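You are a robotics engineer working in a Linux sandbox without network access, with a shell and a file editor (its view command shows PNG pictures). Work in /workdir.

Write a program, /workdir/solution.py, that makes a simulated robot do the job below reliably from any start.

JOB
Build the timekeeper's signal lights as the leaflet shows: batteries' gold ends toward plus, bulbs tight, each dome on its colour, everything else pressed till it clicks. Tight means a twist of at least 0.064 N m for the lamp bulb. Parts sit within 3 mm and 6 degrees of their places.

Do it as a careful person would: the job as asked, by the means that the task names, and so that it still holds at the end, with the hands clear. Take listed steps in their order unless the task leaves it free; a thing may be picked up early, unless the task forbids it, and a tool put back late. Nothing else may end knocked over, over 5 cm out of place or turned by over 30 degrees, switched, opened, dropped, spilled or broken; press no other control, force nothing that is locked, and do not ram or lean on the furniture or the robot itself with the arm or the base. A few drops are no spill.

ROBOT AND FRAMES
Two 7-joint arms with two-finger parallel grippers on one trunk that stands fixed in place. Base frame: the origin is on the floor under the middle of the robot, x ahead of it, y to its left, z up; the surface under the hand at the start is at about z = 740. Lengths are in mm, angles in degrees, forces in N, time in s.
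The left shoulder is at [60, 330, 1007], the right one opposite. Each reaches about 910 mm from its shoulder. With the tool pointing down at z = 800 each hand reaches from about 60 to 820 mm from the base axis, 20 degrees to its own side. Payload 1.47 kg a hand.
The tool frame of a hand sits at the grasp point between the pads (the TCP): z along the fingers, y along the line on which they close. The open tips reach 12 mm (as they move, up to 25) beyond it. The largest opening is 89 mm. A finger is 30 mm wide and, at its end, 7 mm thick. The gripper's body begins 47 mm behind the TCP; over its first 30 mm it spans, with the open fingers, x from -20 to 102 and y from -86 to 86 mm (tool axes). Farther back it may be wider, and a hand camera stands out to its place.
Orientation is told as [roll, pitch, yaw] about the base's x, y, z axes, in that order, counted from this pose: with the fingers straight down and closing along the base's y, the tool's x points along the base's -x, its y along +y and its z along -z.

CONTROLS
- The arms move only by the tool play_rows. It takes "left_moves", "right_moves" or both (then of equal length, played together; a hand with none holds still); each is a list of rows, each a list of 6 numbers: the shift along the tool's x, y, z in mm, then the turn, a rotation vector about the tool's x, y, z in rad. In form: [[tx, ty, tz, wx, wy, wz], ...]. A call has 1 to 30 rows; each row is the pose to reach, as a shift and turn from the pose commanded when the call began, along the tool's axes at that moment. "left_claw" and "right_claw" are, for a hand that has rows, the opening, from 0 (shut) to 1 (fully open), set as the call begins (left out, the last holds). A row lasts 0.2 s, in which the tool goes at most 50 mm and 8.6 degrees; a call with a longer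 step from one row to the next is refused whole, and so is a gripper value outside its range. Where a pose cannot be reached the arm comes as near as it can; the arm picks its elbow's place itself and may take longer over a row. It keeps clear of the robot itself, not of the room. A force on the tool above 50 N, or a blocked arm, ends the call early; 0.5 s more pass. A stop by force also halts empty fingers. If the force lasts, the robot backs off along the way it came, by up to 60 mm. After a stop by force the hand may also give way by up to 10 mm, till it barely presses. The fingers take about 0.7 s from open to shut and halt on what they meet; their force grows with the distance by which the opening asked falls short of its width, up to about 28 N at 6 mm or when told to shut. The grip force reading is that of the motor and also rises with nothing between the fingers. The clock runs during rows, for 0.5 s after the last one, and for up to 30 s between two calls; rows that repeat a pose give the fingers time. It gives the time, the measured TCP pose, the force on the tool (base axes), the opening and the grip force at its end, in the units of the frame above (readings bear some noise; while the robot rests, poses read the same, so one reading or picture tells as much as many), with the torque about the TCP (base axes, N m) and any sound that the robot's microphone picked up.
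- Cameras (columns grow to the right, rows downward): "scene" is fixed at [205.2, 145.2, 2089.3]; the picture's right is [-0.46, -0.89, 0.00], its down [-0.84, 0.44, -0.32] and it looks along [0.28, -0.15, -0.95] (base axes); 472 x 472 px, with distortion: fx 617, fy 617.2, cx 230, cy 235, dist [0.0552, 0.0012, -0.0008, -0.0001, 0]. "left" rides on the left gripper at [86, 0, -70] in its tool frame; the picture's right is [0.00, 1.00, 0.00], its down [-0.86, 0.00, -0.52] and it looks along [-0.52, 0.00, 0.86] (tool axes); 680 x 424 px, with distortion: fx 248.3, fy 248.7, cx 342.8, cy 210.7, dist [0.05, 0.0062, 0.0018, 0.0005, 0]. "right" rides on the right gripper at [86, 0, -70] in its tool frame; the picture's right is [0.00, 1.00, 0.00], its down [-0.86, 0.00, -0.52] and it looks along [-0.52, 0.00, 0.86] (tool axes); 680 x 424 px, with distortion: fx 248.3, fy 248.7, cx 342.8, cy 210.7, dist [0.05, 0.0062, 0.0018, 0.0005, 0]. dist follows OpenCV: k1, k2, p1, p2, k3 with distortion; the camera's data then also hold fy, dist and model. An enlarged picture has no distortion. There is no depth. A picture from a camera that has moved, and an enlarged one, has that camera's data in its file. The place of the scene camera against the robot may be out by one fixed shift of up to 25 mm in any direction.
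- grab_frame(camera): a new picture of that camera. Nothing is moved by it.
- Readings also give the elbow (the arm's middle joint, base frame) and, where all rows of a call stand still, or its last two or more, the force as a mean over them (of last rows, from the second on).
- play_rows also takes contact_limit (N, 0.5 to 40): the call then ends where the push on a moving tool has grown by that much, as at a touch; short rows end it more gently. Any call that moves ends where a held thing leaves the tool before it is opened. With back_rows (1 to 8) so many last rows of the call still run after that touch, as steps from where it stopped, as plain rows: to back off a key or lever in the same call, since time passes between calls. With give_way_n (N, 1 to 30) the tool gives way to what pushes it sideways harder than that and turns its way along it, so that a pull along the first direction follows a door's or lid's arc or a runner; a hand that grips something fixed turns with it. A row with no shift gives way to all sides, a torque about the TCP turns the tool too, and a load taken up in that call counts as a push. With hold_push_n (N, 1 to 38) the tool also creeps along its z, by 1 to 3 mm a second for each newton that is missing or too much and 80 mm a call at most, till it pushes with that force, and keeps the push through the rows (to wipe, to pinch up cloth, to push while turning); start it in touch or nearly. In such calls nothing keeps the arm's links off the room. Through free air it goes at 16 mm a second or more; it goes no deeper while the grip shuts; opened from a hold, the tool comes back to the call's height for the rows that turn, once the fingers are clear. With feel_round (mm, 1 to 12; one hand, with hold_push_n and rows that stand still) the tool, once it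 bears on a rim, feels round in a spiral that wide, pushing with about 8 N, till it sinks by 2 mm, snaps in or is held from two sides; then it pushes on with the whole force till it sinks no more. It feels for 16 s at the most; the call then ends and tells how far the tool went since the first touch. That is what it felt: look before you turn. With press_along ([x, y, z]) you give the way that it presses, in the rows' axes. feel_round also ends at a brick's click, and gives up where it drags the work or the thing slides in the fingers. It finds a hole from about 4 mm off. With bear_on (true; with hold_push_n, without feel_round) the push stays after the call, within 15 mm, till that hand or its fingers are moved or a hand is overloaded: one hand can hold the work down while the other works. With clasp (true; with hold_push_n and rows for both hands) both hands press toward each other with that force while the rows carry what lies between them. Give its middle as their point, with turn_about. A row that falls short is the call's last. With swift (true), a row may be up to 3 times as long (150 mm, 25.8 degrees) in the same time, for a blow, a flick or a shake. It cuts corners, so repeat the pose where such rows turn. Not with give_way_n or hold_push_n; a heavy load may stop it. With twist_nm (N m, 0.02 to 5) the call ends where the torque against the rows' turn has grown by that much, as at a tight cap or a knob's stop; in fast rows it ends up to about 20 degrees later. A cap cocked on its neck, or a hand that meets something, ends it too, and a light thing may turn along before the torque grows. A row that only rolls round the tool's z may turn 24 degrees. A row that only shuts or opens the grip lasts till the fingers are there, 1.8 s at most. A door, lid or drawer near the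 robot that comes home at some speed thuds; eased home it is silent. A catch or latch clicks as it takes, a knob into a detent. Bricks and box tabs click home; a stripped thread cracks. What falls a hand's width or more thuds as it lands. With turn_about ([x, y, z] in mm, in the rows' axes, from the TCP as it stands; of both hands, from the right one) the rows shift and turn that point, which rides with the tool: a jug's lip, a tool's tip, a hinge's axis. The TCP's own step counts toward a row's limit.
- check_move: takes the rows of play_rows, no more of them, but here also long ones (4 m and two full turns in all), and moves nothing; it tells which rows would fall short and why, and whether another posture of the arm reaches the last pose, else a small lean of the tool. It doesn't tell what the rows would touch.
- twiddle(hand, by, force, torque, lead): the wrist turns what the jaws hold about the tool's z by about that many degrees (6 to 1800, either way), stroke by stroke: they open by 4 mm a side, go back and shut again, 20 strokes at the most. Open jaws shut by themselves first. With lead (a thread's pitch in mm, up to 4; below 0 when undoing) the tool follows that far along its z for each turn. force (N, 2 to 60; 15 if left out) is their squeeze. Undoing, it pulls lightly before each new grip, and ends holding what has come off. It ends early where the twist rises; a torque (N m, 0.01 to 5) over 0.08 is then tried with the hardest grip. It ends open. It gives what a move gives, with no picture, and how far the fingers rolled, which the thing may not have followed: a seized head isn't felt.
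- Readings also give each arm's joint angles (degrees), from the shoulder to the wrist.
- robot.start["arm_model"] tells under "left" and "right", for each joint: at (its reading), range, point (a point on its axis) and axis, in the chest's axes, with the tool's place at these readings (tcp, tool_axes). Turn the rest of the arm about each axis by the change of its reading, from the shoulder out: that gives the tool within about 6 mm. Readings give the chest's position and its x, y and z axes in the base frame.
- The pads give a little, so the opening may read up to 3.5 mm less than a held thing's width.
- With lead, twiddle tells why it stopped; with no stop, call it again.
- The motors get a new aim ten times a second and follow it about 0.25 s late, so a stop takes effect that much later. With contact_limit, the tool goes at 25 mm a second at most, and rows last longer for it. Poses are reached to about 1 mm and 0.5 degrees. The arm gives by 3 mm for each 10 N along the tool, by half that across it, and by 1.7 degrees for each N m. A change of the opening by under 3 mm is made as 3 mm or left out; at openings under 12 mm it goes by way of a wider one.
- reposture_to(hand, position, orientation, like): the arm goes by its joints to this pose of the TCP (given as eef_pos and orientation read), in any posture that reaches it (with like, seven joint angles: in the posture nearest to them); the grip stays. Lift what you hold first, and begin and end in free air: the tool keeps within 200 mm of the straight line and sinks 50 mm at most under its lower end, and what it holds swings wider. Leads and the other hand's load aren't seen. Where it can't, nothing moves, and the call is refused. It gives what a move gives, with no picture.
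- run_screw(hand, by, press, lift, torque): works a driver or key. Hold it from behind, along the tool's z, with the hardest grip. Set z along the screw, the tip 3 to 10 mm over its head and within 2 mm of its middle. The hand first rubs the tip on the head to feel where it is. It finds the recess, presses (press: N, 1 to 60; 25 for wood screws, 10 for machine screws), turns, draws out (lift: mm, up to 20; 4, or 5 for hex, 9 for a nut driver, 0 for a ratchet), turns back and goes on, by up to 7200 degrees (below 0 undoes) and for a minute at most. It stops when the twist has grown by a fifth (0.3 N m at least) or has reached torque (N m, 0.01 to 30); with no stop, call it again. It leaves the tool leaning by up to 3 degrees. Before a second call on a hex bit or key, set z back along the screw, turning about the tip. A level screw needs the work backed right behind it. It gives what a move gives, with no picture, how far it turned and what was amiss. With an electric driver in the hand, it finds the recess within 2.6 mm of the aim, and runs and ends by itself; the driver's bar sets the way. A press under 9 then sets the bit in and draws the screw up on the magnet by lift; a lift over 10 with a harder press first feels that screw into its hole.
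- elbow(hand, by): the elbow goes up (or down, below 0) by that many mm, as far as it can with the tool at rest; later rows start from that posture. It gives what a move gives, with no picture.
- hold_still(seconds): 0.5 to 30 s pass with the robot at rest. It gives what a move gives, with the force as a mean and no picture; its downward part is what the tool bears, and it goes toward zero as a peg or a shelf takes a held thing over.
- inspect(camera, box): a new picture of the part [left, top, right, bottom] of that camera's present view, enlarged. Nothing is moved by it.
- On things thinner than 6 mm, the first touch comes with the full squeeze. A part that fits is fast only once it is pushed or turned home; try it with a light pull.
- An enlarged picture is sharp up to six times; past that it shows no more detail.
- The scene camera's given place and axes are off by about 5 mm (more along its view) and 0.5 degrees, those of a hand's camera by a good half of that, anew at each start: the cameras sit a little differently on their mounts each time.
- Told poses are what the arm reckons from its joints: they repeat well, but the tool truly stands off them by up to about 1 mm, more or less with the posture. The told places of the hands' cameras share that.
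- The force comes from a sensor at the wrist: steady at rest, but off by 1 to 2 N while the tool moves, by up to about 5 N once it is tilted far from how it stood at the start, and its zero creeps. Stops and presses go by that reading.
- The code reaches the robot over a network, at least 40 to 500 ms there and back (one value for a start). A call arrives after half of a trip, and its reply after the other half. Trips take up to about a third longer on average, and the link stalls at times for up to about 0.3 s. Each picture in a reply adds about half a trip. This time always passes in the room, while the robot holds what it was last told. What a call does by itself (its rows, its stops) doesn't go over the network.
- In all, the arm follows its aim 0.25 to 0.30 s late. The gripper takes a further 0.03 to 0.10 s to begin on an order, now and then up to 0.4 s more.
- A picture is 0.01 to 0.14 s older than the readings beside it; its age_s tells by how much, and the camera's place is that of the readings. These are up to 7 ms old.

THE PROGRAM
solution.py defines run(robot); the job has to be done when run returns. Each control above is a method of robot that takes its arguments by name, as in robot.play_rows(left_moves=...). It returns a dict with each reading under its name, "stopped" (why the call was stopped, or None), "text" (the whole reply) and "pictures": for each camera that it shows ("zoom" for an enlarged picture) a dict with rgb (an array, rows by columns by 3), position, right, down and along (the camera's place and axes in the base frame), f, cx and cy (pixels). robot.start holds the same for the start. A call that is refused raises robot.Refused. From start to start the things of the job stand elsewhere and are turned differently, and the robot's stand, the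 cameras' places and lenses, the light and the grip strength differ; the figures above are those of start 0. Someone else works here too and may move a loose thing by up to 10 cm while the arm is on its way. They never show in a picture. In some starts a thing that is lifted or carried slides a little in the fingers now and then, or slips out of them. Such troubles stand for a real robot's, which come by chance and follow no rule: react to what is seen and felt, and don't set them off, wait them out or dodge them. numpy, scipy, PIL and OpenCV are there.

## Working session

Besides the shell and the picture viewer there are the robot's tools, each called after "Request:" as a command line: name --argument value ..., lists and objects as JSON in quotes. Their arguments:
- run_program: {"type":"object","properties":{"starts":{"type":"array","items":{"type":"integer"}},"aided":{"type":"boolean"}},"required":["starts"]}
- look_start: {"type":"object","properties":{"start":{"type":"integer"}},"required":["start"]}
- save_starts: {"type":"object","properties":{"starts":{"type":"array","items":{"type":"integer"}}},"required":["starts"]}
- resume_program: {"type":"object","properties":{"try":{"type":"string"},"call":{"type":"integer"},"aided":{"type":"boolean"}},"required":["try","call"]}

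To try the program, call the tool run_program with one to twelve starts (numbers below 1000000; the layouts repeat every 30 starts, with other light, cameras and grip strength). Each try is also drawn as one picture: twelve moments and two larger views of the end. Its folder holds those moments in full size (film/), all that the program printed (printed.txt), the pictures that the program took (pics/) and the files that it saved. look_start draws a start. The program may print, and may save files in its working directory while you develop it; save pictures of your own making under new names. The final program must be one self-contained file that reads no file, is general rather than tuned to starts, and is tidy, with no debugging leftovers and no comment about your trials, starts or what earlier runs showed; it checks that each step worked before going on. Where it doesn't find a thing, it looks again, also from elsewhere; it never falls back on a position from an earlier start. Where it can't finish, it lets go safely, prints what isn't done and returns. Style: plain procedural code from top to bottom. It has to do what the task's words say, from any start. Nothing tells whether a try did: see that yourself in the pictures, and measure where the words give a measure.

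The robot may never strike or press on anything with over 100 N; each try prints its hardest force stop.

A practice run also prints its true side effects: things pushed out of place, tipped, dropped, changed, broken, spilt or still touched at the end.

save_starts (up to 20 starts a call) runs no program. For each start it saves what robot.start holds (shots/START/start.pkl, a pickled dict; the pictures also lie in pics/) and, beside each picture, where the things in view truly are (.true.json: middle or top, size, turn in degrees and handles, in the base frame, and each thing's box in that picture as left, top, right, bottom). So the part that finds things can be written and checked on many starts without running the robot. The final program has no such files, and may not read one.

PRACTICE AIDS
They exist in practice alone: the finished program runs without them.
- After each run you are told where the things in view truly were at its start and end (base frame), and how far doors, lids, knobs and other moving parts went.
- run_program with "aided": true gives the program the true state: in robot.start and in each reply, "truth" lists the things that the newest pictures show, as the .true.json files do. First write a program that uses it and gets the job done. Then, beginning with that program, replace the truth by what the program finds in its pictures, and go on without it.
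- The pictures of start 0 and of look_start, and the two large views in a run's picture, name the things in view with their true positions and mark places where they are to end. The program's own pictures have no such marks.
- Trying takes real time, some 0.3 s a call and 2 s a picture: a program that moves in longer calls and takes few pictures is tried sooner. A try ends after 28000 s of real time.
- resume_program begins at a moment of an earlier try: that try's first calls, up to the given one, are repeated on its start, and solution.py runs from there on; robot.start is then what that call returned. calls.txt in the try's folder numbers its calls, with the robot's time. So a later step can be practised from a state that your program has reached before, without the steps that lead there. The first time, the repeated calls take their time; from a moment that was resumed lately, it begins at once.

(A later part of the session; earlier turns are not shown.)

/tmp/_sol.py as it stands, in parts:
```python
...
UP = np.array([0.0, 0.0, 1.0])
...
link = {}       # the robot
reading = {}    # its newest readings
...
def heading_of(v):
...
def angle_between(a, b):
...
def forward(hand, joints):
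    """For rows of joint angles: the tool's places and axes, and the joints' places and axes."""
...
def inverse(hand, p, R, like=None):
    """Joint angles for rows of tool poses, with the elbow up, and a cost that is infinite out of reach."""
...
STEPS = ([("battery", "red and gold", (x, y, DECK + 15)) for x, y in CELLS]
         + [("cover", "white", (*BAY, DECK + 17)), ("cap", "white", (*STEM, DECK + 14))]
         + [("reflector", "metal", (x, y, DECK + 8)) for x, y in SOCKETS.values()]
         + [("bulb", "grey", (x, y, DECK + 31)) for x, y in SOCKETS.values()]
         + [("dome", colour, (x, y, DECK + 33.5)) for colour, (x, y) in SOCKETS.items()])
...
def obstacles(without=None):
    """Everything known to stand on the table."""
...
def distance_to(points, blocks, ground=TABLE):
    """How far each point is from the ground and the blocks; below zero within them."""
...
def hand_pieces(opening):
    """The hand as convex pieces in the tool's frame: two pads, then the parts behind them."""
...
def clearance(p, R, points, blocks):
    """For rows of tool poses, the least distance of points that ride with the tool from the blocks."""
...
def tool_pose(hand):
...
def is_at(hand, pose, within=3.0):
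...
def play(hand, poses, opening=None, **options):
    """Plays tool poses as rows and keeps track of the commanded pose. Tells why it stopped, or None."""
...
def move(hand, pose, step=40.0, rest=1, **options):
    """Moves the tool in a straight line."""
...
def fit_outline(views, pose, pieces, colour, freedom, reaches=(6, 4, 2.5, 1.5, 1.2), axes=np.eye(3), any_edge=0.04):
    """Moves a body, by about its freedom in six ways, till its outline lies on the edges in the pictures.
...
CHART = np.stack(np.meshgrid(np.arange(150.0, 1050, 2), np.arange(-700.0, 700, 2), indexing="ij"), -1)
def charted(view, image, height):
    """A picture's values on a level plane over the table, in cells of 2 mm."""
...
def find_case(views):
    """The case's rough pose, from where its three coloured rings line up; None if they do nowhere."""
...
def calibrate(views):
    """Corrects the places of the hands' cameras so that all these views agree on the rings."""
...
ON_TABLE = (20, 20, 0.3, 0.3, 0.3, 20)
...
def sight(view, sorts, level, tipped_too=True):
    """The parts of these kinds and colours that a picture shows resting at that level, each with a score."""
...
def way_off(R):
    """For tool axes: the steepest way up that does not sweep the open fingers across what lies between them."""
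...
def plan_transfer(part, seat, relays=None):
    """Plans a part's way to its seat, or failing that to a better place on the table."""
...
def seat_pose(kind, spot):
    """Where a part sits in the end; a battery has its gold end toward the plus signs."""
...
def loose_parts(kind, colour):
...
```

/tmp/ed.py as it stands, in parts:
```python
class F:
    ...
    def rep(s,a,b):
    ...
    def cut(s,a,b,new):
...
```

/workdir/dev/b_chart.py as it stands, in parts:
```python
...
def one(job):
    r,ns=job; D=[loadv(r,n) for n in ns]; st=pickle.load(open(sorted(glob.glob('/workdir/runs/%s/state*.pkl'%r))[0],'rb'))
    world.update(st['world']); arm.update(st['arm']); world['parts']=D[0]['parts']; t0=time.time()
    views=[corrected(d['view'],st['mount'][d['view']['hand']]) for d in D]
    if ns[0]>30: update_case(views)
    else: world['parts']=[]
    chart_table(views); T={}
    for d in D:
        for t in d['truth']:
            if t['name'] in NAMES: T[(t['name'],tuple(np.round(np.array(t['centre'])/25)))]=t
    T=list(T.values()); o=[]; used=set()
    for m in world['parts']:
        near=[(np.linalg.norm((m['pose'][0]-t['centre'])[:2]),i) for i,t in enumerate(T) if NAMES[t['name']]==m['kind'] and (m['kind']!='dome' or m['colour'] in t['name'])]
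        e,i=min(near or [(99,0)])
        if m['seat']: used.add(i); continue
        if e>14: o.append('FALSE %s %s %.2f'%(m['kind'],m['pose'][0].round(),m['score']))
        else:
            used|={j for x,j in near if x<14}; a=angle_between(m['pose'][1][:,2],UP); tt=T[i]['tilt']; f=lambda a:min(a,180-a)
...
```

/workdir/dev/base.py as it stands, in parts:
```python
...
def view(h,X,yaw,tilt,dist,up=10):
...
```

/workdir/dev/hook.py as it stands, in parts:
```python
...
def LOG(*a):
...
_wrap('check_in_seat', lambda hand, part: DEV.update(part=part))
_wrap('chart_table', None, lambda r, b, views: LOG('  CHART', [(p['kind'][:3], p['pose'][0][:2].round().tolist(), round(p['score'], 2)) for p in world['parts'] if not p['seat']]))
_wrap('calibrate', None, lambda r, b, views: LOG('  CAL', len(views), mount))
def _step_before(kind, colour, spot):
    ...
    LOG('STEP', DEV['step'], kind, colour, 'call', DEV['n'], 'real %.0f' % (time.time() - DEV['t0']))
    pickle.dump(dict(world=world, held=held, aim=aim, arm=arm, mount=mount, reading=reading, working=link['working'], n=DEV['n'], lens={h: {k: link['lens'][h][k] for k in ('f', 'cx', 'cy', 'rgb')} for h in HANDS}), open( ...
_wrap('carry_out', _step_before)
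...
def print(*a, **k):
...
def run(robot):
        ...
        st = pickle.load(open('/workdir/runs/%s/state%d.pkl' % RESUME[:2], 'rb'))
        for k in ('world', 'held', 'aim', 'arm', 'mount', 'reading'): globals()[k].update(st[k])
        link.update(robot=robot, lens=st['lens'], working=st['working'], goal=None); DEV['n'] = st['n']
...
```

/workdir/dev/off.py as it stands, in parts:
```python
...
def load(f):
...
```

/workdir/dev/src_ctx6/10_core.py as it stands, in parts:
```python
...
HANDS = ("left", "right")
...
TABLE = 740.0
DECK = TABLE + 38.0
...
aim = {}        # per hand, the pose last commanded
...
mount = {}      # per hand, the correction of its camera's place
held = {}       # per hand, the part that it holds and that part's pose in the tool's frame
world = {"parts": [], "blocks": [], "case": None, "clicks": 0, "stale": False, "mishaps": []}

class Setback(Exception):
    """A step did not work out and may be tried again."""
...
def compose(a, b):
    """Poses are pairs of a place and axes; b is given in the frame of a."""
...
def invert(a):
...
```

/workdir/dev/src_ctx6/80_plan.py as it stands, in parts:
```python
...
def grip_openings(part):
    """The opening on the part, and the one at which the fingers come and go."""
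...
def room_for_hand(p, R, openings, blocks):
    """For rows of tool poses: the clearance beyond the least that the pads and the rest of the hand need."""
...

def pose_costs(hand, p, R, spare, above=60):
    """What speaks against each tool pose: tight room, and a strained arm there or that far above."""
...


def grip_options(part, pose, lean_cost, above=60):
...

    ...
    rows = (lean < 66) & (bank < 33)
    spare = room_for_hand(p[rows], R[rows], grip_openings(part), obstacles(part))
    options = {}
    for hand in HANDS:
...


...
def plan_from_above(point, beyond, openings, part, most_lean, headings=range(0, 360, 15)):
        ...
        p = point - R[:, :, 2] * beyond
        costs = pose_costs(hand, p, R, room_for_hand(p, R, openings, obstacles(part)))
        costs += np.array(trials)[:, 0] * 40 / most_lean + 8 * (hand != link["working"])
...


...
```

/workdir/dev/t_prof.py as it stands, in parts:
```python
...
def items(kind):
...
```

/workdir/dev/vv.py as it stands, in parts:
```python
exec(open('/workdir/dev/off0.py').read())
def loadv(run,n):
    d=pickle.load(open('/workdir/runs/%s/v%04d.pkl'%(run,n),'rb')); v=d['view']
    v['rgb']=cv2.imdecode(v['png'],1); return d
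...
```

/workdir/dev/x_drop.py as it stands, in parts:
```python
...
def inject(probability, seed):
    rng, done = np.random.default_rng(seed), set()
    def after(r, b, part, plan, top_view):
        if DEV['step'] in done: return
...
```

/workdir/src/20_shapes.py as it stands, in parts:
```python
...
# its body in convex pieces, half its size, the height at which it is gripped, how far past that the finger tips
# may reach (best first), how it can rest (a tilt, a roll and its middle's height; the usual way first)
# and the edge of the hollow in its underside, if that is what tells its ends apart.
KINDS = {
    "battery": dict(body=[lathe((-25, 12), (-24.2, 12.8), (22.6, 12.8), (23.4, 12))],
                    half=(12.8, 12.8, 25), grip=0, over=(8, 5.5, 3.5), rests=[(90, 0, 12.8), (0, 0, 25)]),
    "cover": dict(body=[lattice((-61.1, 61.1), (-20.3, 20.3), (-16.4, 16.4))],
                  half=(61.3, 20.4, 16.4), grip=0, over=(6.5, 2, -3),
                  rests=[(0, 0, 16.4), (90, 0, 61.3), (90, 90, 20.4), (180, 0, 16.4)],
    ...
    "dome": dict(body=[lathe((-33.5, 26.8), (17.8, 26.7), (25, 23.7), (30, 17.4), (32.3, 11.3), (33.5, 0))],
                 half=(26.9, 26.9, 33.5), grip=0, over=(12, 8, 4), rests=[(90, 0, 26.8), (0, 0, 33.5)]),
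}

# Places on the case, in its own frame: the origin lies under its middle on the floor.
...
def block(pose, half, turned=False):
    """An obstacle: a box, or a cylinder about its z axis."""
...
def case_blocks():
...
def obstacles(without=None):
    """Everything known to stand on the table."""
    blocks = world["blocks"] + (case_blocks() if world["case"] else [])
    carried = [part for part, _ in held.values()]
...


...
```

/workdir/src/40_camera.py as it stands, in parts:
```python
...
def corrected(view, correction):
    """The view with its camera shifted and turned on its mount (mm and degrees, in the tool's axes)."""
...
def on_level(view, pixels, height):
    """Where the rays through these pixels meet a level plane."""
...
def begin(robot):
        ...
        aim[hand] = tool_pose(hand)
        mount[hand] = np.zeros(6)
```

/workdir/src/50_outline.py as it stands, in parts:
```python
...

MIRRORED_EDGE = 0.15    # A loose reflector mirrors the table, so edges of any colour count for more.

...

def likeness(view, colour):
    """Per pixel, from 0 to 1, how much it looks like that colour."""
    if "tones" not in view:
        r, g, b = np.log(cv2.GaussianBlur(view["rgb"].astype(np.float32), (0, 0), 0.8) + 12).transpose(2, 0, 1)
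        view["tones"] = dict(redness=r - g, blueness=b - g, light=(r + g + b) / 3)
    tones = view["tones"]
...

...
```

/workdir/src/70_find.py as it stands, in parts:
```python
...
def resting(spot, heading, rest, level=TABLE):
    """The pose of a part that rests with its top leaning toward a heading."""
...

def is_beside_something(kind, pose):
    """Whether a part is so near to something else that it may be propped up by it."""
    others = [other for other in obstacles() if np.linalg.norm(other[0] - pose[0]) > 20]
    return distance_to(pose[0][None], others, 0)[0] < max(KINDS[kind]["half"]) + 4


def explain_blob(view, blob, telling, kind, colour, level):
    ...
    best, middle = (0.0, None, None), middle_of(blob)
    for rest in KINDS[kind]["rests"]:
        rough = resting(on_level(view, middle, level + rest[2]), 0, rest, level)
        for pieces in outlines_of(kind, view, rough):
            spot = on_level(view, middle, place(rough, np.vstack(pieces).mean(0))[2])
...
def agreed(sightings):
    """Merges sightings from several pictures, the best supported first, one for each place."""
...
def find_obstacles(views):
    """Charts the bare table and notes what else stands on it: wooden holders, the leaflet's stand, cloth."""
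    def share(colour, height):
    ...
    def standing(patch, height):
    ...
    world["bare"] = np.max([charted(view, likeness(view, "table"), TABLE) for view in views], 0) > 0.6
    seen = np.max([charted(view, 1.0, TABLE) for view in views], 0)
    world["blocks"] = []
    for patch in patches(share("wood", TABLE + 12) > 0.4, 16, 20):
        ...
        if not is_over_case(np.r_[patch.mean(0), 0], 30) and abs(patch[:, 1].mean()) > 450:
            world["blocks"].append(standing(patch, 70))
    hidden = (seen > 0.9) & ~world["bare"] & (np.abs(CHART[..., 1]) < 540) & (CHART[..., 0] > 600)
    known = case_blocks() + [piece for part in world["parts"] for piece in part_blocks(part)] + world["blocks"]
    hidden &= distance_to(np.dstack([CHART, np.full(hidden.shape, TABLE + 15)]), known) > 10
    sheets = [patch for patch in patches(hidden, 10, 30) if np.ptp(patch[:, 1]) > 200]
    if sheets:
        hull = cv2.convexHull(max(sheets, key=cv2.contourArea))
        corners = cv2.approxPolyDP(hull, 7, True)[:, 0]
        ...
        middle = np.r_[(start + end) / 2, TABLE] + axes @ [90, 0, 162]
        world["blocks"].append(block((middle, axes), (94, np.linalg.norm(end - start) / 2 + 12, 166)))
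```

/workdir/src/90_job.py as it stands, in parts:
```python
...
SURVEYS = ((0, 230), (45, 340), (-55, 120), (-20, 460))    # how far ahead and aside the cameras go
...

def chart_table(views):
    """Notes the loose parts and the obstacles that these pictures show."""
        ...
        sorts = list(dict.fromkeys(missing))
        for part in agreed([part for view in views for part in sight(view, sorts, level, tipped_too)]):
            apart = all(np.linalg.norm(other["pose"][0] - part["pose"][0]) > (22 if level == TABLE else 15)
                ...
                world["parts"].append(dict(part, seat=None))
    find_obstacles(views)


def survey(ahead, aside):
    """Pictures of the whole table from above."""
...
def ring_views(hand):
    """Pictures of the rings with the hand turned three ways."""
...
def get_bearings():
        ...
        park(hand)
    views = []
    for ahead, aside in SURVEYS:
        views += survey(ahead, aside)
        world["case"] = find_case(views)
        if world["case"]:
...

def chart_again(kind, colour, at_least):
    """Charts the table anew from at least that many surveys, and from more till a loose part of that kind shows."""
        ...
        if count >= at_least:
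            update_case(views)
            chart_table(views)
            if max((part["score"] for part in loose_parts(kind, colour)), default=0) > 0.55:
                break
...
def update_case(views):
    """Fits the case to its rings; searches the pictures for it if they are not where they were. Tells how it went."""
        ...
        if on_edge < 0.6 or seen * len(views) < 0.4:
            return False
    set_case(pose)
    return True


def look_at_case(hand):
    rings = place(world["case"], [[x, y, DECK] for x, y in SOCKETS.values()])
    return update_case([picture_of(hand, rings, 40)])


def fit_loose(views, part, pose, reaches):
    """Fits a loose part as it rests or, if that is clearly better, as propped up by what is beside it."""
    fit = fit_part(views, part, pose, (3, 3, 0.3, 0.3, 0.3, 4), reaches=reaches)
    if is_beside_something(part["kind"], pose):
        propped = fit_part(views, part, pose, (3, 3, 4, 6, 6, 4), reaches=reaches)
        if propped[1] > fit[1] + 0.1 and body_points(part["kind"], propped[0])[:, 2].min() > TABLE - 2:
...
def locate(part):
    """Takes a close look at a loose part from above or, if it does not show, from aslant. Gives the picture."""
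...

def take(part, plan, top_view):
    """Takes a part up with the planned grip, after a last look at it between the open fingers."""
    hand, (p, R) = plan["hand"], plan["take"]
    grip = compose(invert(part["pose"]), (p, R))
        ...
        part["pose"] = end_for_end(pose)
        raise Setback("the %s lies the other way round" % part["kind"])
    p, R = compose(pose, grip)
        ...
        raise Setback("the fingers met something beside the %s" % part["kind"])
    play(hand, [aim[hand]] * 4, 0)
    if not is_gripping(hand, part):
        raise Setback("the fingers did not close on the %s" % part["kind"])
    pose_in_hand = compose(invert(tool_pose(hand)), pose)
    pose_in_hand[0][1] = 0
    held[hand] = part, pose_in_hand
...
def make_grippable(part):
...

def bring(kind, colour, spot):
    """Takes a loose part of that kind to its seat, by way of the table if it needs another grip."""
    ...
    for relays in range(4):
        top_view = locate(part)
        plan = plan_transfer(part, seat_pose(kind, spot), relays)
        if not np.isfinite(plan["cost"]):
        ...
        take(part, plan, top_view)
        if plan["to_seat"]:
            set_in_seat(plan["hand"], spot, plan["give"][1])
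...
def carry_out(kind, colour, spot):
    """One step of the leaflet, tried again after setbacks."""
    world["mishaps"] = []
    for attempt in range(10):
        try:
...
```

View /tmp/m.png

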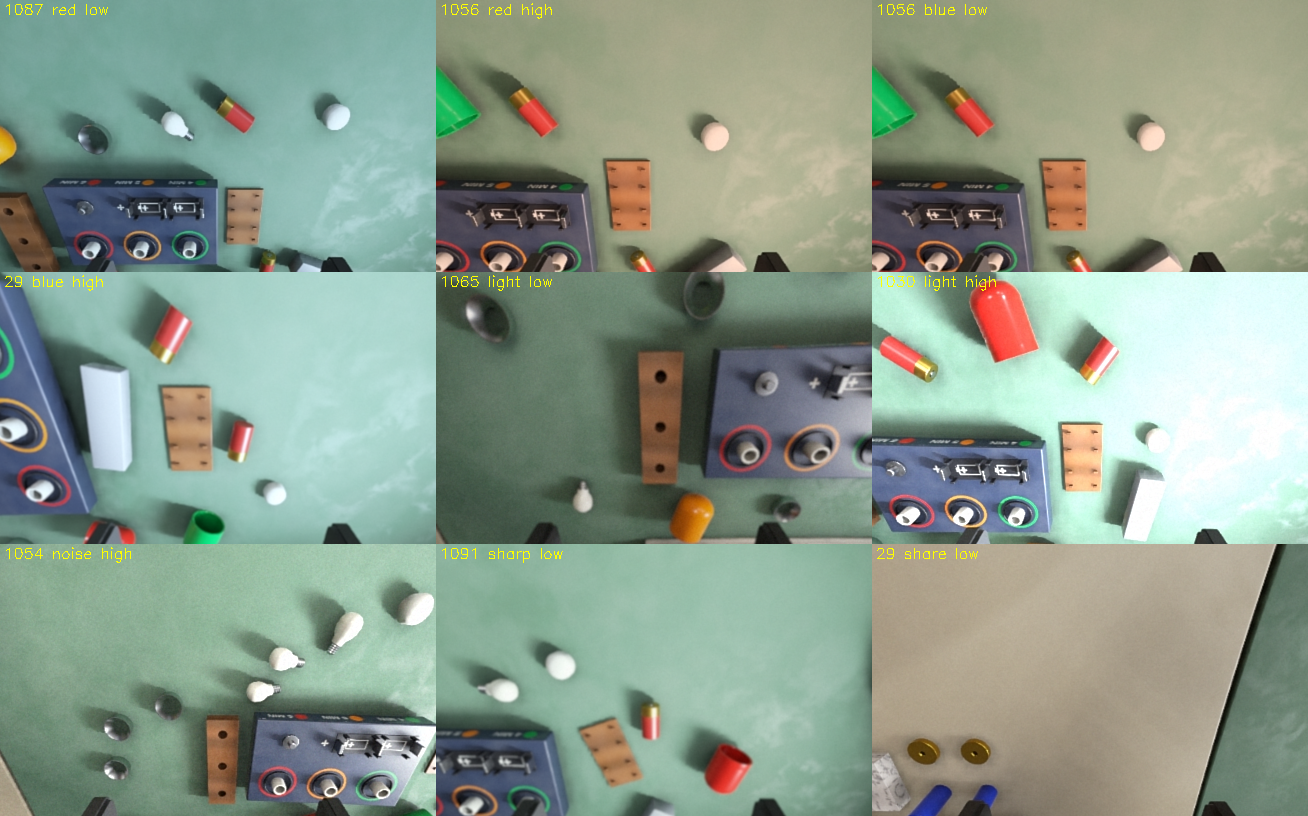

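```bash
cd /workdir; grep -n -B9 -A3 'no free way' runs/026_start6/log.txt | cut -c1-190 | head -34; echo; grep -A400 'STEP 12' runs/026_start52/log.txt | grep -E 'fit |PLAN|!!!' | cut -c1-150 | sed -n 8,26p; ls runs/026_start52/v09[3-6]*.pkl | sed 's/.*\/v0//; s/.pkl//' | tr '\n' ' '
```

```text
1186-  #849 1690s <module>/press_home play l [622.7 136.8 907.6] F[-0.3 -0.5  0.2] op 0.0   J19,27,0,90,0,63,79
1187-STEP 12 dome red call 849 real 1857
1188-  #850 1692s go_to_view/travel repo l [697.7 202.1 899.4] F[-0.3 -0.1 -0.2] op 0.0   J22,35,-8,81,-15,59,84
1189-  #851 1693s go_to_view/travel repo l [707.2 199.4 873.7] F[-0.3  0.3  0. ] op 0.0   J22,39,-8,79,-15,57,84
1190-  #852 1694s go_to_view/travel play l [707.1 200.4 872.4] F[-0.4  0.4  0. ] op 0.0   J22,39,-8,79,-15,57,84
1191-    fit fit_loose dome d[-0.8 -0.6 -0.1] rot 0.0 edge 0.98 seen 1.00 est-true [ 0.3 -1.2 -0.3] tilt 90
1192-    fit fit_loose dome d[-0.   0.  -0.1] rot 0.0 edge 0.98 seen 1.00 est-true [ 0.3 -1.2 -0.3] tilt 90
1193-  PLAN dome [735.3 249.8 766.7] cost 73 left to_seat True lean 33/60 [626.9  53.3 811.5]
1194-  #854 1697s take/set_opening play l [707.1 200.4 872.4] F[-0.6  0.5  0.1] op 74.0   J22,39,-8,79,-15,57,84
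1195:!!! Setback: no free way leads there
1196-  #855 1699s <module>/recover play l [707.3 200.1 900.1] F[-0.3  0.2  0. ] op 74.0   J22,37,-8,77,-15,61,83
1197-  #856 1700s go_to_view/travel repo l [706.1 199.3 912.2] F[-0.1  0.6 -0.2] op 74.0   J23,37,-8,76,-15,62,83
1198-    fit fit_loose dome d[ 0.1  0.  -0. ] rot 0.0 edge 0.98 seen 1.00 est-true [ 0.5 -1.2 -0.3] tilt 90
1199-    fit fit_loose dome d[-0.  0. -0.] rot 0.0 edge 0.98 seen 1.00 est-true [ 0.5 -1.2 -0.2] tilt 90
1200-  PLAN dome [735.5 249.8 766.8] cost 82 left to_seat True lean 33/60 [626.9  53.3 811.5]
1201:!!! Setback: no free way leads there
1202-  #858 1703s <module>/recover play l [706.  199.5 922.1] F[-0.5  0.4 -0.1] op 74.0   J23,36,-8,76,-15,63,83
1203-  #859 1704s go_to_view/travel repo l [706.4 199.4 912.8] F[-0.6 -0.1 -0.2] op 74.0   J23,37,-8,76,-15,62,83
1204-    fit fit_loose dome d[-0.1  0.  -0. ] rot 0.0 edge 0.98 seen 1.00 est-true [ 0.4 -1.2 -0.3] tilt 90
1205-    fit fit_loose dome d[-0.  0. -0.] rot 0.0 edge 0.98 seen 1.00 est-true [ 0.4 -1.2 -0.3] tilt 90
1206-  PLAN dome [735.4 249.8 766.7] cost 92 left to_seat True lean 33/60 [626.9  53.3 811.5]
1207:!!! Setback: no free way leads there
1208-  #861 1716s <module>/recover play l [706.7 199.7 923.1] F[-0.3  0.4 -0.3] op 74.0   J23,36,-8,75,-15,64,82
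1209-  #862 1717s go_to_view/travel repo l [706.7 199.2 912.3] F[-0.2  0.5 -0.1] op 74.0   J23,37,-8,76,-15,62,83
1210-    fit fit_loose dome d[ 0.  0. -0.] rot 0.0 edge 0.98 seen 1.00 est-true [ 0.4 -1.1 -0.3] tilt 90
1211-    fit fit_loose dome d[-0.  0. -0.] rot 0.0 edge 0.98 seen 1.00 est-true [ 0.4 -1.1 -0.3] tilt 90
1212-  PLAN dome [735.4 249.9 766.7] cost 102 left to_seat True lean 33/60 [626.9  53.3 811.5]
1213:!!! Setback: no free way leads there
1214-  #864 1729s <module>/recover play l [706.5 199.4 922.1] F[-0.3  0.3 -0.1] op 74.0   J23,36,-8,75,-15,63,82
1215-  #865 1730s go_to_view/travel repo l [706.6 199.3 912.7] F[-0.2  0.4  0. ] op 74.0   J23,37,-8,76,-15,62,83
1216-    fit fit_loose dome d[-0.2 -0.1 -0.1] rot 0.0 edge 0.97 seen 1.00 est-true [ 0.3 -1.2 -0.3] tilt 90

!!! Setback: the dome has slipped out
    fit fit_loose dome d[-0.4 -1.8 -0. ] rot 4.9 edge 0.25 seen 1.00 est-true [  4.4  -1.8 -15.2] tilt 28
    fit fit_loose dome d[ 0.5 -3.5 -2.5] rot 2.3 edge 0.27 seen 1.00 est-true [  5.2  -3.5 -17.7] tilt 28
    fit fit_loose dome d[-0.3 -0.2 -0. ] rot 1.8 edge 0.45 seen 1.00 est-true [  4.4  -0.2 -15.2] tilt 28
    fit fit_loose dome d[-0.5 -0.2  0.2] rot 1.8 edge 0.45 seen 1.00 est-true [  4.3  -0.2 -15. ] tilt 28
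    fit fit_loose dome d[-0.  -0.1 -0. ] rot 0.2 edge 0.49 seen 1.00 est-true [  3.2  -6.7 -15.2] tilt 28
    fit fit_loose dome d[ 0.  -0.1 -0.1] rot 0.5 edge 0.50 seen 1.00 est-true [  3.2  -6.7 -15.3] tilt 28
  PLAN dome [776.2  93.3 766.8] cost 84 left to_seat False lean 45/45 [380.  -60.  773.5]
    fit fit_loose dome d[0.  0.1 0. ] rot 0.1 edge 0.18 seen 1.00 est-true [  3.2  -6.6 -15.2] tilt 28
    fit fit_loose dome d[ 0.5 -0.7 -1.6] rot 8.2 edge 0.21 seen 1.00 est-true [  3.7  -7.3 -16.8] tilt 28
    fit take dome d[ 0.3 -0.7  0. ] rot 0.0 edge 0.07 seen 1.00 est-true [  3.5  -7.3 -15.2] tilt 28
!!! Setback: the dome is not between the fingers
    fit fit_loose dome d[-1.  -1.9 -0. ] rot 0.5 edge 0.14 seen 1.00 est-true [  2.2  -8.5 -15.2] tilt 28
    fit fit_loose dome d[-0.5 -1.5 -0.4] rot 1.9 edge 0.15 seen 1.00 est-true [  2.7  -8.2 -15.6] tilt 28
    fit fit_loose dome d[-0.9  0.6 -0. ] rot 0.6 edge 0.20 seen 1.00 est-true [  2.3  -6.1 -15.2] tilt 28
    fit fit_loose dome d[-0.4  0.1  0.1] rot 0.9 edge 0.21 seen 1.00 est-true [  2.8  -6.5 -15.1] tilt 28
    fit fit_loose dome d[ 0.3 -0.2 -0. ] rot 2.0 edge 0.43 seen 1.00 est-true [  6.3   4.  -15.2] tilt 28
    fit fit_loose dome d[-0.4 -1.1 -0.1] rot 3.4 edge 0.52 seen 1.00 est-true [  5.6   3.1 -15.3] tilt 28
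    fit fit_loose dome d[0.1 0.  0. ] rot 0.1 edge 0.46 seen 1.00 est-true [  6.2   3.7 -15.2] tilt 28
930 932 934 936 938 944 947 949 951 954 958 960 963 966 969 
```

```bash
cd /workdir; python3 dev/vv.py 026 3 52:932 52:936 52:938 52:944 52:949 52:960; grep -A400 'STEP 11' runs/026_start52/log.txt | grep -B12 -m1 'not between' | grep -E 'fit |PLAN|!!!' | cut -c1-150
```

```text
    fit fit_loose dome d[-0. -0.  0.] rot 0.0 edge 0.86 seen 1.00 est-true [-5.8 -0.6 -2.9] tilt 26
    fit fit_loose dome d[-0.1 -0.3  0.3] rot 1.2 edge 0.83 seen 1.00 est-true [-5.9 -0.9 -2.6] tilt 26
  PLAN dome [ 769.2 -176.6  779.1] cost 52 right to_seat False lean 6/0 [ 380.  -100.   773.5]
    fit fit_loose dome d[ 0.1  0.1 -0.1] rot 0.1 edge 0.46 seen 1.00 est-true [-5.7 -0.5 -3. ] tilt 26
    fit fit_loose dome d[ 0.6  0.8 -0.4] rot 3.5 edge 0.46 seen 1.00 est-true [-5.3  0.2 -3.3] tilt 26
    fit take dome d[2.3 0.7 0.1] rot 0.0 edge 0.32 seen 1.00 est-true [-3.5  0.2 -3. ] tilt 26
!!! Setback: the dome is not between the fingers
```

View /tmp/m.png

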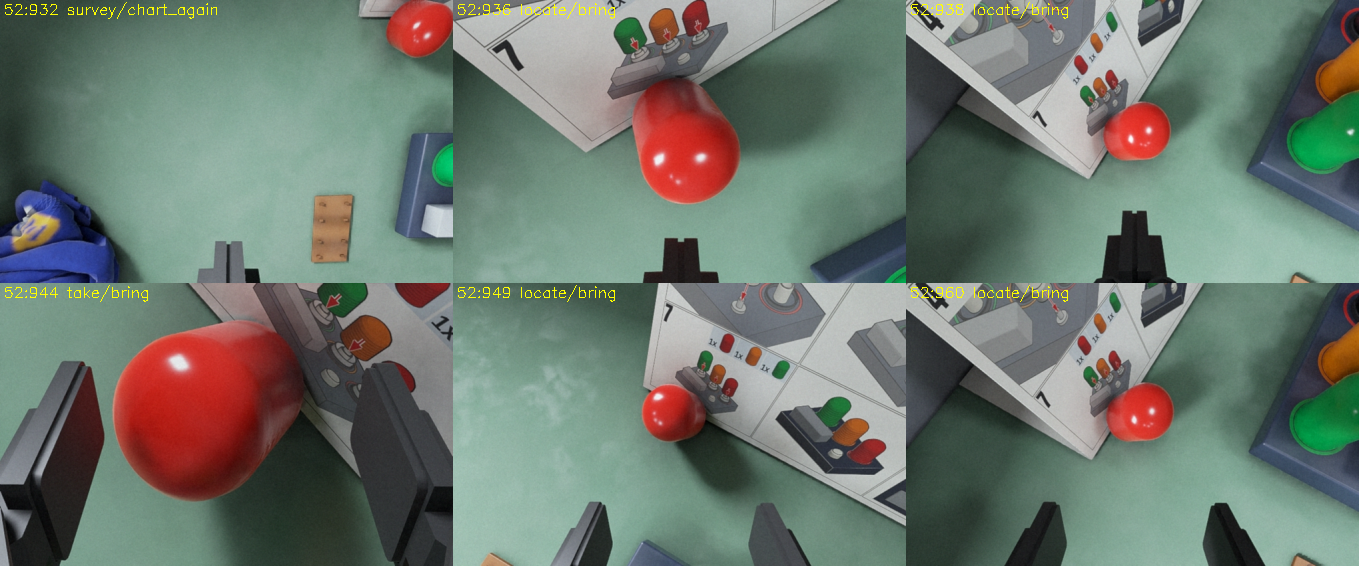

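```bash
cd /workdir; cat > dev/st.py <<'EOF'
__name__='x'
exec(open('/workdir/dev/vv.py').read())
def state(r,k):
    st=pickle.load(open('/workdir/runs/%s/state%d.pkl'%(r,k),'rb'))
    for key in ('world','held','aim','arm','mount','reading'): globals()[key].update(st[key])
    link.update(working=st['working'],goal=None)
EOF
cat > /tmp/t6.py <<'EOF'
exec(open('/workdir/dev/st.py').read())
state('026_start6',12)
part=loose_parts('dome','red')[0]; part['pose']=np.array([735.4,249.8,766.7]),part['pose'][1]
plan=plan_transfer(part,seat_pose('dome',STEPS[12][2])); h=plan['hand']; p,R=plan['take']; print(plan['cost'],h,p,R[:,2],R[:,0])
reading[h+'_opening']=74
for up in (0,25,50,80,120,160):
    q=p+way_off(R)*up; P=hand_pieces(74)
    print(up,q,[round(float(clearance(q[None],R[None],x,obstacles(part))[0]),1) for x in P],'with part',clearance(q[None],R[None],np.vstack(P),obstacles()), inverse(h,q[None],R[None]))
    j=inverse(h,q[None],R[None])[0]; _,_,J,_=forward(h,j); fa=np.linspace(J[:,3],J[:,5],5,axis=1); print('    forearm',distance_to(fa,obstacles())-60)
EOF
python3 /tmp/t6.py
```

```text
72.55056088713545 left [735.02 242.16 778.37] [ 0.03  0.55 -0.84] [ 0.43 -0.76 -0.48]
0 [735.02 242.16 778.37] [26.3, 5.3, 36.1, 7.9, 19.4, 28.1] with part [5.3] (array([[ 23.37,  66.03, -12.57,  50.45, -21.48,  74.09, -39.59]]), array([1.26]))
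    forearm [[279.04 259.4  239.76 220.13 200.49]]
25 [728.99 239.81 802.52] [45.9, 9.0, 54.9, 5.5, 19.4, 46.9] with part [5.46] (array([[ 24.01,  61.99, -12.32,  53.82, -22.03,  74.82, -39.65]]), array([1.23]))
    forearm [[299.16 280.52 261.88 243.24 224.6 ]]
50 [722.96 237.46 826.66] [64.7, 16.8, 73.7, -0.3, 23.4, 65.7] with part [-0.32] (array([[ 24.53,  58.4 , -12.03,  56.29, -22.56,  75.98, -39.83]]), array([1.2]))
    forearm [[316.64 299.64 282.63 265.63 248.63]]
80 [715.72 234.65 855.64] [87.3, 10.7, 96.3, 16.3, 43.7, 88.3] with part [10.72] (array([[ 25.07,  54.57, -11.63,  58.3 , -23.15,  77.81, -40.18]]), array([1.16]))
    forearm [[334.8  320.44 306.08 291.73 277.37]]
120 [706.07 230.89 894.28] [117.4, 21.7, 126.4, 150.0, 146.2, 118.4] with part [21.66] (array([[ 25.68,  50.18, -11.06,  59.62, -23.84,  80.88, -40.86]]), array([1.11]))
    forearm [[354.9  345.06 335.22 325.38 315.54]]
160 [696.42 227.14 932.92] [180.8, 159.8, 156.5, 188.6, 210.9, 148.5] with part [147.46] (array([[ 26.23,  46.58, -10.52,  59.51, -24.41,  84.54, -41.81]]), array([1.05]))
    forearm [[370.75 366.44 362.14 357.83 353.53]]
```

```bash
cd /workdir; cp -r src dev/src_ctx6b; cat > /tmp/e.py <<'EOF'
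exec(open('/workdir/dev/ed.py').read())
F('src/10_core.py').rep('''held = {} ''','''balance = {}    # per hand, the gains that take out its camera's colour cast
held = {} ''').rep('''"stale": False, "mishaps": []}''','''"stale": False, "mishaps": [], "misses": 0}''')
F('src/40_camera.py').rep('''        mount[hand] = np.zeros(6)
''','''        mount[hand], balance[hand] = np.zeros(6), np.ones(3, np.float32)
''')
F('src/50_outline.py').rep('''def likeness(view, colour):''','''def balance_colours(views):
    """Finds each camera's colour cast from the green of the table."""
    for hand in HANDS:
        pixels = np.vstack([view["rgb"][::4, ::4].reshape(-1, 3) for view in views if view["hand"] == hand]) + 1.0
        ratios = pixels / pixels[:, 1:2]
        greens = ratios[ratios[:, 0] * ratios[:, 2] < 0.87]
        if len(greens) > len(ratios) / 5:
            gains = TABLE_GREEN / np.median(greens, 0)
            balance[hand] = np.float32(gains / gains.prod() ** (1 / 3))


def likeness(view, colour):''').rep('''        r, g, b = np.log(cv2.GaussianBlur(view["rgb"].astype(np.float32), (0, 0), 0.8) + 12).transpose(2, 0, 1)
''','''        gains = balance[view["hand"]]
        rgb = cv2.GaussianBlur(np.minimum(view["rgb"] * gains, 255 * gains.min()), (0, 0), 0.8)
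        r, g, b = np.log(rgb + 12).transpose(2, 0, 1)
''').rep('''MIRRORED_EDGE = 0.15 ''','''TABLE_GREEN = (0.795, 1.0, 0.88)
MIRRORED_EDGE = 0.15 ''')
F('src/20_shapes.py').rep('''rests=[(90, 0, 26.8), (0, 0, 33.5)]),
}
''','''rests=[(90, 0, 26.8), (0, 0, 33.5)],
                 propped=[(27, 0, 42)]),
}
''').rep('''how it can rest (a tilt, a roll and its middle's height; the usual way first)
# and the edge of the hollow in its underside, if that is what tells its ends apart.''','''how it can rest (a tilt, a roll and its middle's height; the usual way first),
# how it may be propped up, and the edge of the hollow in its underside, if that is what tells its ends apart.''')
F('src/70_find.py').rep('''    for rest in KINDS[kind]["rests"]:
        rough = resting(on_level(view, middle, level + rest[2]), 0, rest, level)
''','''    for rest in KINDS[kind]["rests"] + KINDS[kind].get("propped", []):
        rough = resting(on_level(view, middle, level + rest[2]), 0, rest, level)
        if rest not in KINDS[kind]["rests"] and not is_beside_something(kind, rough):
            continue
''')
F('src/80_plan.py').rep('''def pose_costs(hand''','''def room_on_way(p, R, openings, blocks):
    """The same all along the way to and from these poses."""
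    spare = room_for_hand(p, R, openings, blocks)
    for height in (25, 50):
        rows = spare >= 0
        on_way = room_for_hand(p[rows] + way_off(R[rows]) * height, R[rows], [max(openings) + 6], blocks)
        spare[rows] = np.minimum(spare[rows], on_way + 3)
    return spare


def pose_costs(hand''').rep('''    spare = room_for_hand(p[rows], R[rows], grip_openings(part), obstacles(part))
''','''    spare = room_on_way(p[rows], R[rows], grip_openings(part), obstacles(part))
''').rep('''room_for_hand(p, R, openings, obstacles(part)))''','''room_on_way(p, R, openings, obstacles(part)))''')
f=F('src/90_job.py')
f.cut('''def chart_table(views):''','''        for part in agreed(''','''def chart_table(views, fallen=()):
    """Notes the loose parts and the obstacles that these pictures show; a part that fell may lie on the case."""
    world["parts"] = [part for part in world["parts"] if part["seat"]]
    missing = [step[:2] for step in STEPS if all(part["seat"] != step[2] for part in world["parts"])]
    for level, tipped_too in ((TABLE, False), (TABLE, True), (DECK, True)):
        sorts = [sort for sort in dict.fromkeys(missing) if level == TABLE or sort == fallen]
''')
f.cut('''    views = []
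    for ahead, aside in SURVEYS:
        views += survey(ahead, aside)
        world["case"]''','''def chart_again(''','''    views, surveys = [], iter(SURVEYS)
    for ahead, aside in surveys:
        views += survey(ahead, aside)
        balance_colours(views)
        world["case"] = find_case(views)
        if world["case"]:
            break
    else:
        raise Setback("the case is nowhere to be seen")
    chart_table(views)
    calibrate(ring_views("left") + ring_views("right"))
    views = [corrected(view, mount[view["hand"]]) for view in views]
    chart_table(views)
    for ahead, aside in surveys:
        if sum(part["score"] > 0.5 for part in world["parts"]) < len(STEPS):
            views += survey(ahead, aside)
            chart_table(views)


''')
f.rep('''            update_case(views)
            chart_table(views)
''','''            update_case(views)
            chart_table(views, (kind, colour))
''')
f.cut('''def take(part, plan, top_view):''','''    hand, (p, R) = plan["hand"], plan["take"]''','''def close_in(part, plan, top_view):
    """Brings the open fingers over a part and fits the planned grip to a last look. Tells whether it still serves."""
''')
f.cut('''        raise Setback("the %s lies the other way round" % part["kind"])''','''    play(hand, [aim[hand]] * 4, 0)
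    if not is_gripping''','''        return False
    p, R = plan["take"] = compose(pose, grip)
    spare = room_for_hand(p[None], R[None], grip_openings(part), obstacles(part))
    return np.isfinite(pose_costs(hand, p[None], R[None], spare + 4, 40)[0])


def take(part, plan):
    """Takes a part up with the planned grip."""
    hand, (p, R) = plan["hand"], plan["take"]
    move(hand, (p + way_off(R) * 40, R), opening=grip_openings(part)[1], rest=2)
    stopped = move(hand, (p, R), step=4, contact_limit=6)
    if not is_at(hand, (p, R), 2.5 if stopped else 5):
        world["stale"] = True
        raise Setback("the fingers did not get down beside the %s" % part["kind"])
''')
f.rep('''    pose_in_hand = compose(invert(tool_pose(hand)), pose)
''','''    pose_in_hand = compose(invert(tool_pose(hand)), part["pose"])
''')
f.rep('''def bring(kind, colour, spot):''','''def find_grip(part, seat, relays):
    """Finds a part and brings a hand over it. Gives the plan, or None if no grip serves as the part lies."""
    top_view = locate(part)
    world["misses"] += 1
    for _ in range(3 if world["misses"] <= 3 else 0):
        plan = plan_transfer(part, seat, relays)
        if not np.isfinite(plan["cost"]):
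            break
        if close_in(part, plan, top_view):
            return plan
    return None


def bring(kind, colour, spot):''')
f.cut('''        top_view = locate(part)
        plan = plan_transfer(part, seat_pose(kind, spot), relays)''','''        if plan["to_seat"]:''','''        plan = find_grip(part, seat_pose(kind, spot), relays)
        if plan is None:
            world["misses"] = 0
            make_grippable(part)
            continue
        take(part, plan)
        world["misses"] = 0
''')
f.rep('''    world["mishaps"] = []
''','''    world.update(mishaps=[], misses=0)
''')
# dev tools
F('dev/x_drop.py').rep('def after(r, b, part, plan, top_view):','def after(r, b, part, plan):')
F('dev/hook.py').rep("lambda r, b, views: LOG('  CHART'","lambda r, b, views, fallen=(): LOG('  CHART'").rep("round(p['score'], 2))","round(float(p['score']), 2))").rep("mount=mount, reading=reading","mount=mount, balance=balance, reading=reading").rep("for k in ('world', 'held', 'aim', 'arm', 'mount', 'reading'): globals()[k].update(st[k])","for k in ('world', 'held', 'aim', 'arm', 'mount', 'reading', 'balance'): globals()[k].update(st.get(k) or {h: np.ones(3, np.float32) for h in HANDS if k == 'balance'})").rep("len(views), mount))","len(views), mount, {h: str(np.round(b * 100)) for h, b in balance.items()}))" .replace('for h, b in','for h, g in').replace('np.round(b *','np.round(g *'))
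F('dev/vv.py').rep('''def loadv(run,n):
''','''_BAL={}
def set_balance(run):
    if run not in _BAL:
        balance.update({h:np.ones(3,np.float32) for h in HANDS}); V=[]
        for f in sorted(glob.glob('/workdir/runs/%s/v*.pkl'%run))[:6]:
            v=pickle.load(open(f,'rb'))['view']; v['rgb']=cv2.imdecode(v['png'],1); V.append(v)
        if len({v['hand'] for v in V})==2 and not os.environ.get('NOBAL'): balance_colours(V)
        _BAL[run]=dict(balance)
    balance.update(_BAL[run])
import os
def loadv(run,n):
    set_balance(run)
''')
F('dev/b_chart.py').rep("    chart_table(views); T={}","    chart_table(views,STEPS[D[0]['step']][:2] if ns[0]>30 else ()); T={}")
EOF
python3 /tmp/e.py && dev/build.sh && awk 'length>120{print FILENAME":"FNR": "length}' src/*.py; cat > /tmp/t7.py <<'EOF'
exec(open('/workdir/dev/st.py').read())
B=[]
for r in sorted(glob.glob('/workdir/runs/02[0136]_*')):
    r=r.split('/')[-1]; set_balance(r); B+=[balance[h] for h in HANDS]
print(np.percentile(B,[0,10,50,90,100],axis=0))
EOF
python3 /tmp/t7.py; python3 dev/b_loc.py 026_start52 026_start38 026_start32
```

```text
[[0.88 0.98 0.95]
 [0.97 0.99 0.97]
 [1.   1.   1.  ]
 [1.04 1.01 1.03]
 [1.06 1.02 1.12]]
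026_start52 654 bulb err [-0.56 -0.29 -1.36] tilt 75/87 edge 0.87
026_start52 846 dome err [-4.65 -1.57 -8.46] tilt 0/26 edge 0.48
026_start52 856 dome err [-5.7   1.67 -8.42] tilt 0/26 edge 0.59
026_start52 862 dome err [-6.47  1.88 -8.49] tilt 0/26 edge 0.61
026_start52 936 dome NONE believed [777.77  99.99 766.8 ] 0.69 ([773.0, 100.0, 782.0], 28)
026_start52 938 dome err [  3.2  -6.6 -15.2] tilt 89/28 edge 0.49
026_start52 947 dome err [-6.24  1.88 -8.47] tilt 0/28 edge 0.44
026_start52 949 dome err [  6.08   4.32 -15.19] tilt 89/28 edge 0.52
026_start52 951 dome err [  6.45   3.87 -15.19] tilt 90/28 edge 0.45
026_start52 958 dome NONE believed [779.2  103.7  766.81] 0.69 ([773.0, 100.0, 782.0], 28)
026_start52 960 dome err [  5.26  -2.65 -15.2 ] tilt 89/28 edge 0.50
026_start52 963 dome err [  5.11  -2.41 -15.19] tilt 89/28 edge 0.50
026_start52 969 dome NONE believed [778.07  97.61 766.82] 0.69 ([773.0, 100.0, 782.0], 28)
026_start52 971 dome err [  5.27  -2.15 -15.19] tilt 89/28 edge 0.50
026_start52 977 dome err [ -2.49   0.93 -15.2 ] tilt 89/28 edge 0.36
026_start52 984 dome err [-6.11 -0.06 -8.48] tilt 0/28 edge 0.44
026_start52 986 dome err [  2.91  -1.33 -15.18] tilt 89/28 edge 0.33
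026_start52 988 dome err [  4.69  -2.57 -15.2 ] tilt 90/28 edge 0.50
026_start52 990 dome err [  5.17  -2.54 -15.18] tilt 89/28 edge 0.51
026_start52 996 dome err [ -2.62   0.87 -15.19] tilt 89/28 edge 0.35
026_start52 1004 dome err [-5.97 -0.02 -8.47] tilt 0/28 edge 0.43
026_start52 1006 dome err [  5.    -2.29 -15.19] tilt 89/28 edge 0.49
026_start52 1015 dome err [ -3.47   1.65 -15.22] tilt 90/28 edge 0.33
026_start52 1017 dome err [  5.51   4.5  -15.2 ] tilt 90/28 edge 0.54
026_start52 1019 dome err [  5.3    5.02 -15.22] tilt 89/28 edge 0.45
026_start32 105 battery err [ 0.25  1.21 -3.13] tilt 89/7 edge 0.97
026_start32 115 battery err [ 0.16  0.8  -3.17] tilt 89/7 edge 0.95
026_start32 134 battery err [ 0.24  0.82 -3.15] tilt 89/7 edge 0.95
026_start32 153 battery err [ 0.38  0.93 -3.16] tilt 89/7 edge 0.96
026_start32 163 battery err [ 0.27  0.98 -3.13] tilt 89/7 edge 0.96
026_start32 173 battery err [ 0.09  1.03 -3.14] tilt 89/7 edge 0.96
026_start32 183 battery err [ 0.24  1.14 -3.16] tilt 89/7 edge 0.96
026_start32 193 battery err [ 0.21  1.01 -3.16] tilt 89/7 edge 0.96
026_start32 203 battery err [ 0.38  1.   -3.12] tilt 89/7 edge 0.95
026_start32 213 battery err [ 0.01  1.   -3.14] tilt 89/7 edge 0.96
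98 [[ 1.1  16.13 16.95]
 [ 0.11  0.32  1.  ]]
```

```bash
cd /workdir; cat > /tmp/t8.py <<'EOF'
exec(open('/workdir/dev/st.py').read())
state('026_start52',12); print(world['blocks'][-1])
ims=[]
for n in (936,938,947,949,856,932):
    d=loadv('026_start52',n); v=d['view']; t=[t for t in d['truth'] if t['name']==('red dome' if n>900 else 'amber dome')][0]
    col='red' if n>900 else 'amber'
    best=[]
    for h in range(0,360,20):
        p=resting(np.array(t['centre']),h,(27,0,42)); q,e,s=fit_outline([v],p,KINDS['dome']['body'],col,ON_TABLE); best.append((e,h,q))
    e,h,q=max(best,key=lambda x:x[0]); others=[o for o in obstacles() if np.linalg.norm(o[0]-q[0])>20]
    print(n,t['centre'],t['yaw'],'best',round(e,2),heading_of(q[1][:,2]),q[0],'beside',is_beside_something('dome',q),distance_to(q[0][None],others,0))
    print('    ',[(round(x['score'],2),x['pose'][0],round(angle_between(x['pose'][1][:,2],UP))) for x in sight(v,[('dome',col)],TABLE)])
EOF
python3 /tmp/t8.py
```

```text
(array([972.64, -44.4 , 821.08]), array([[ 0.82, -0.01,  0.57],
       [ 0.01,  1.  ,  0.01],
       [-0.57,  0.  ,  0.82]]), array([ 94.  , 220.01, 166.  ]), False)
936 [773.0, 100.0, 782.0] 7.0 best 0.99 175.1248459089437 [773.21 100.14 782.1 ] beside True [-1.47]
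     [(np.float64(0.87), array([773.21, 100.14, 782.1 ]), 27)]
938 [773.0, 100.0, 782.0] 7.0 best 0.93 175.31148256802626 [773.29 100.81 782.03] beside True [-1.33]
     [(np.float64(0.81), array([773.29, 100.8 , 782.03]), 27)]
947 [773.0, 100.0, 782.0] 7.0 best 0.99 174.79234954958307 [772.99 100.27 782.01] beside True [-1.68]
     [(np.float64(0.87), array([772.99, 100.26, 782.01]), 27)]
949 [773.0, 100.0, 782.0] 7.0 best 0.97 172.0559360666244 [773.07 100.51 782.02] beside True [-1.58]
     [(np.float64(0.84), array([773.06, 100.51, 782.01]), 27)]
856 [775.0, -176.0, 782.0] 32.0 best 0.69 172.33989522555802 [ 775.23 -175.85  781.95] beside True [34.41]
     [(np.float64(0.52), array([ 775.23, -175.86,  781.95]), 27)]
932 [773.0, 100.0, 782.0] 7.0 best 0.85 173.90611501843085 [771.42 102.42 782.01] beside True [-3.06]
     [(np.float64(0.42), array([772.26, 100.79, 779.37]), 29)]
```

```bash
cd /workdir; cat > /tmp/e.py <<'EOF'
exec(open('/workdir/dev/ed.py').read())
F('src/10_core.py').rep('''world = {"parts": [], "blocks": [], "case": None, "clicks": 0, "stale": False, "mishaps": [], "misses": 0}''','''world = dict(parts=[], blocks=[], leaflet=[], case=None, clicks=0, stale=False, mishaps=[], misses=0)''')
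F('src/20_shapes.py').rep('''world["blocks"] + (case_blocks()''','''world["blocks"] + world["leaflet"] + (case_blocks()''')
f=F('src/70_find.py')
f.rep('''def is_beside_something(kind, pose):''','''def is_beside_something(kind, pose, margin=4):''').rep('''max(KINDS[kind]["half"]) + 4
''','''max(KINDS[kind]["half"]) + margin
''').rep('''not is_beside_something(kind, rough):''','''not is_beside_something(kind, rough, 20):''')
f.rep('''wooden holders, the leaflet's stand, cloth."""''','''wooden holders and cloth."""''')
f.rep('''    seen = np.max([charted(view, 1.0, TABLE) for view in views], 0)
    world["blocks"] = []''','''    world["blocks"] = []''')
f.rep('''            world["blocks"].append(standing(patch, 70))
''','''            world["blocks"].append(standing(patch, 70))


def find_leaflet(views):
    """The leaflet leans on its stand behind the work, where a wide stretch of the table is hidden."""
    seen = np.max([charted(view, 1.0, TABLE) for view in views], 0)
''')
f.rep('''        world["blocks"].append(block((middle, axes), (94, np.linalg.norm(end - start) / 2 + 12, 166)))''','''        world["leaflet"] = [block((middle, axes), (94, np.linalg.norm(end - start) / 2 + 12, 166))]''')
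F('src/90_job.py').rep('''    find_obstacles(views)
''','''    find_obstacles(views)
    if not fallen:
        find_leaflet(views)
''')
EOF
python3 /tmp/e.py; cat > /tmp/t9.py <<'EOF'
exec(open('/workdir/dev/st.py').read())
for r in sorted(glob.glob('/workdir/runs/02[0136]_*')):
    r=r.split('/')[-1]; state(r,0); d=pickle.load(open(sorted(glob.glob('/workdir/runs/%s/v*.pkl'%r))[1],'rb'))
    s=int(r.split('start')[1])%30
    import json; T=json.load(open(glob.glob('/workdir/shots/%d/pics/*scene*.true.json'%s)[0])); T=T if isinstance(T,list) else T['things']
    sh=[t for t in T if 'holder' in t['name']]
    b=world['blocks'][-1]; foot=b[0]-b[1]@[90,0,162]
    print(r[4:],(foot-sh[0]['centre'])[:2].round() if sh else foot.round(),round(heading_of(b[1][:,1])),round(b[2][1]),end=' | ')
EOF
python3 /tmp/t9.py
```

```text
Traceback (most recent call last):
  File "/tmp/t9.py", line 3, in <module>
    r=r.split('/')[-1]; state(r,0); d=pickle.load(open(sorted(glob.glob('/workdir/runs/%s/v*.pkl'%r))[1],'rb'))
                        ~~~~~^^^^^
  File "<string>", line 4, in state
FileNotFoundError: [Errno 2] No such file or directory: '/workdir/runs/020_start0/state0.pkl'
```

```bash
cd /workdir; sed -i "s#for r in sorted(glob.glob('/workdir/runs/02\[0136\]_\*')):#for r in sorted(os.path.dirname(f) for f in glob.glob('/workdir/runs/02[0136]_*/state0.pkl')):#" /tmp/t9.py; python3 /tmp/t9.py
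```

```text
start10 [214. 191.] 90 220 | start11 [214. 173.] 90 200 | start12 [216. 162.] 88 221 | start14 [208. 166.] 89 221 | start15 [212. 185.] 91 222 | start16 [217. 206.] 91 221 | start17 [221. 233.] 91 222 | start18 [218. 175.] 90 222 | start19 [213. 190.] 90 221 | start20 [215. 192.] 90 221 | start21 [208. 214.] 90 221 | start22 [219. 210.] 91 221 | start23 [218. 178.] 89 221 | start24 [215. 189.] 90 222 | start10 [214. 191.] 90 220 | start12 [216. 162.] 88 221 | start13 [218. 231.] 90 222 | start25 [216. 190.] 90 221 | start26 [219. 186.] 91 221 | start27 [195. 189.] 91 220 | start28 [222. 220.] 90 221 | start29 [851.  97. 740.] 89 221 | start3 [206. 248.] 88 221 | start5 [214. 191.] 90 222 | start6 [217. 303.] 91 222 | start13 [218. 230.] 90 221 | start31 [214. 189.] 90 220 | start32 [210. 149.] 87 220 | start38 [200. 186.] 93 191 | start47 [222. 232.] 91 223 | start5 [213. 191.] 90 220 | start52 [220. 209.] 91 222 | start6 [218. 303.] 91 222 | 
```

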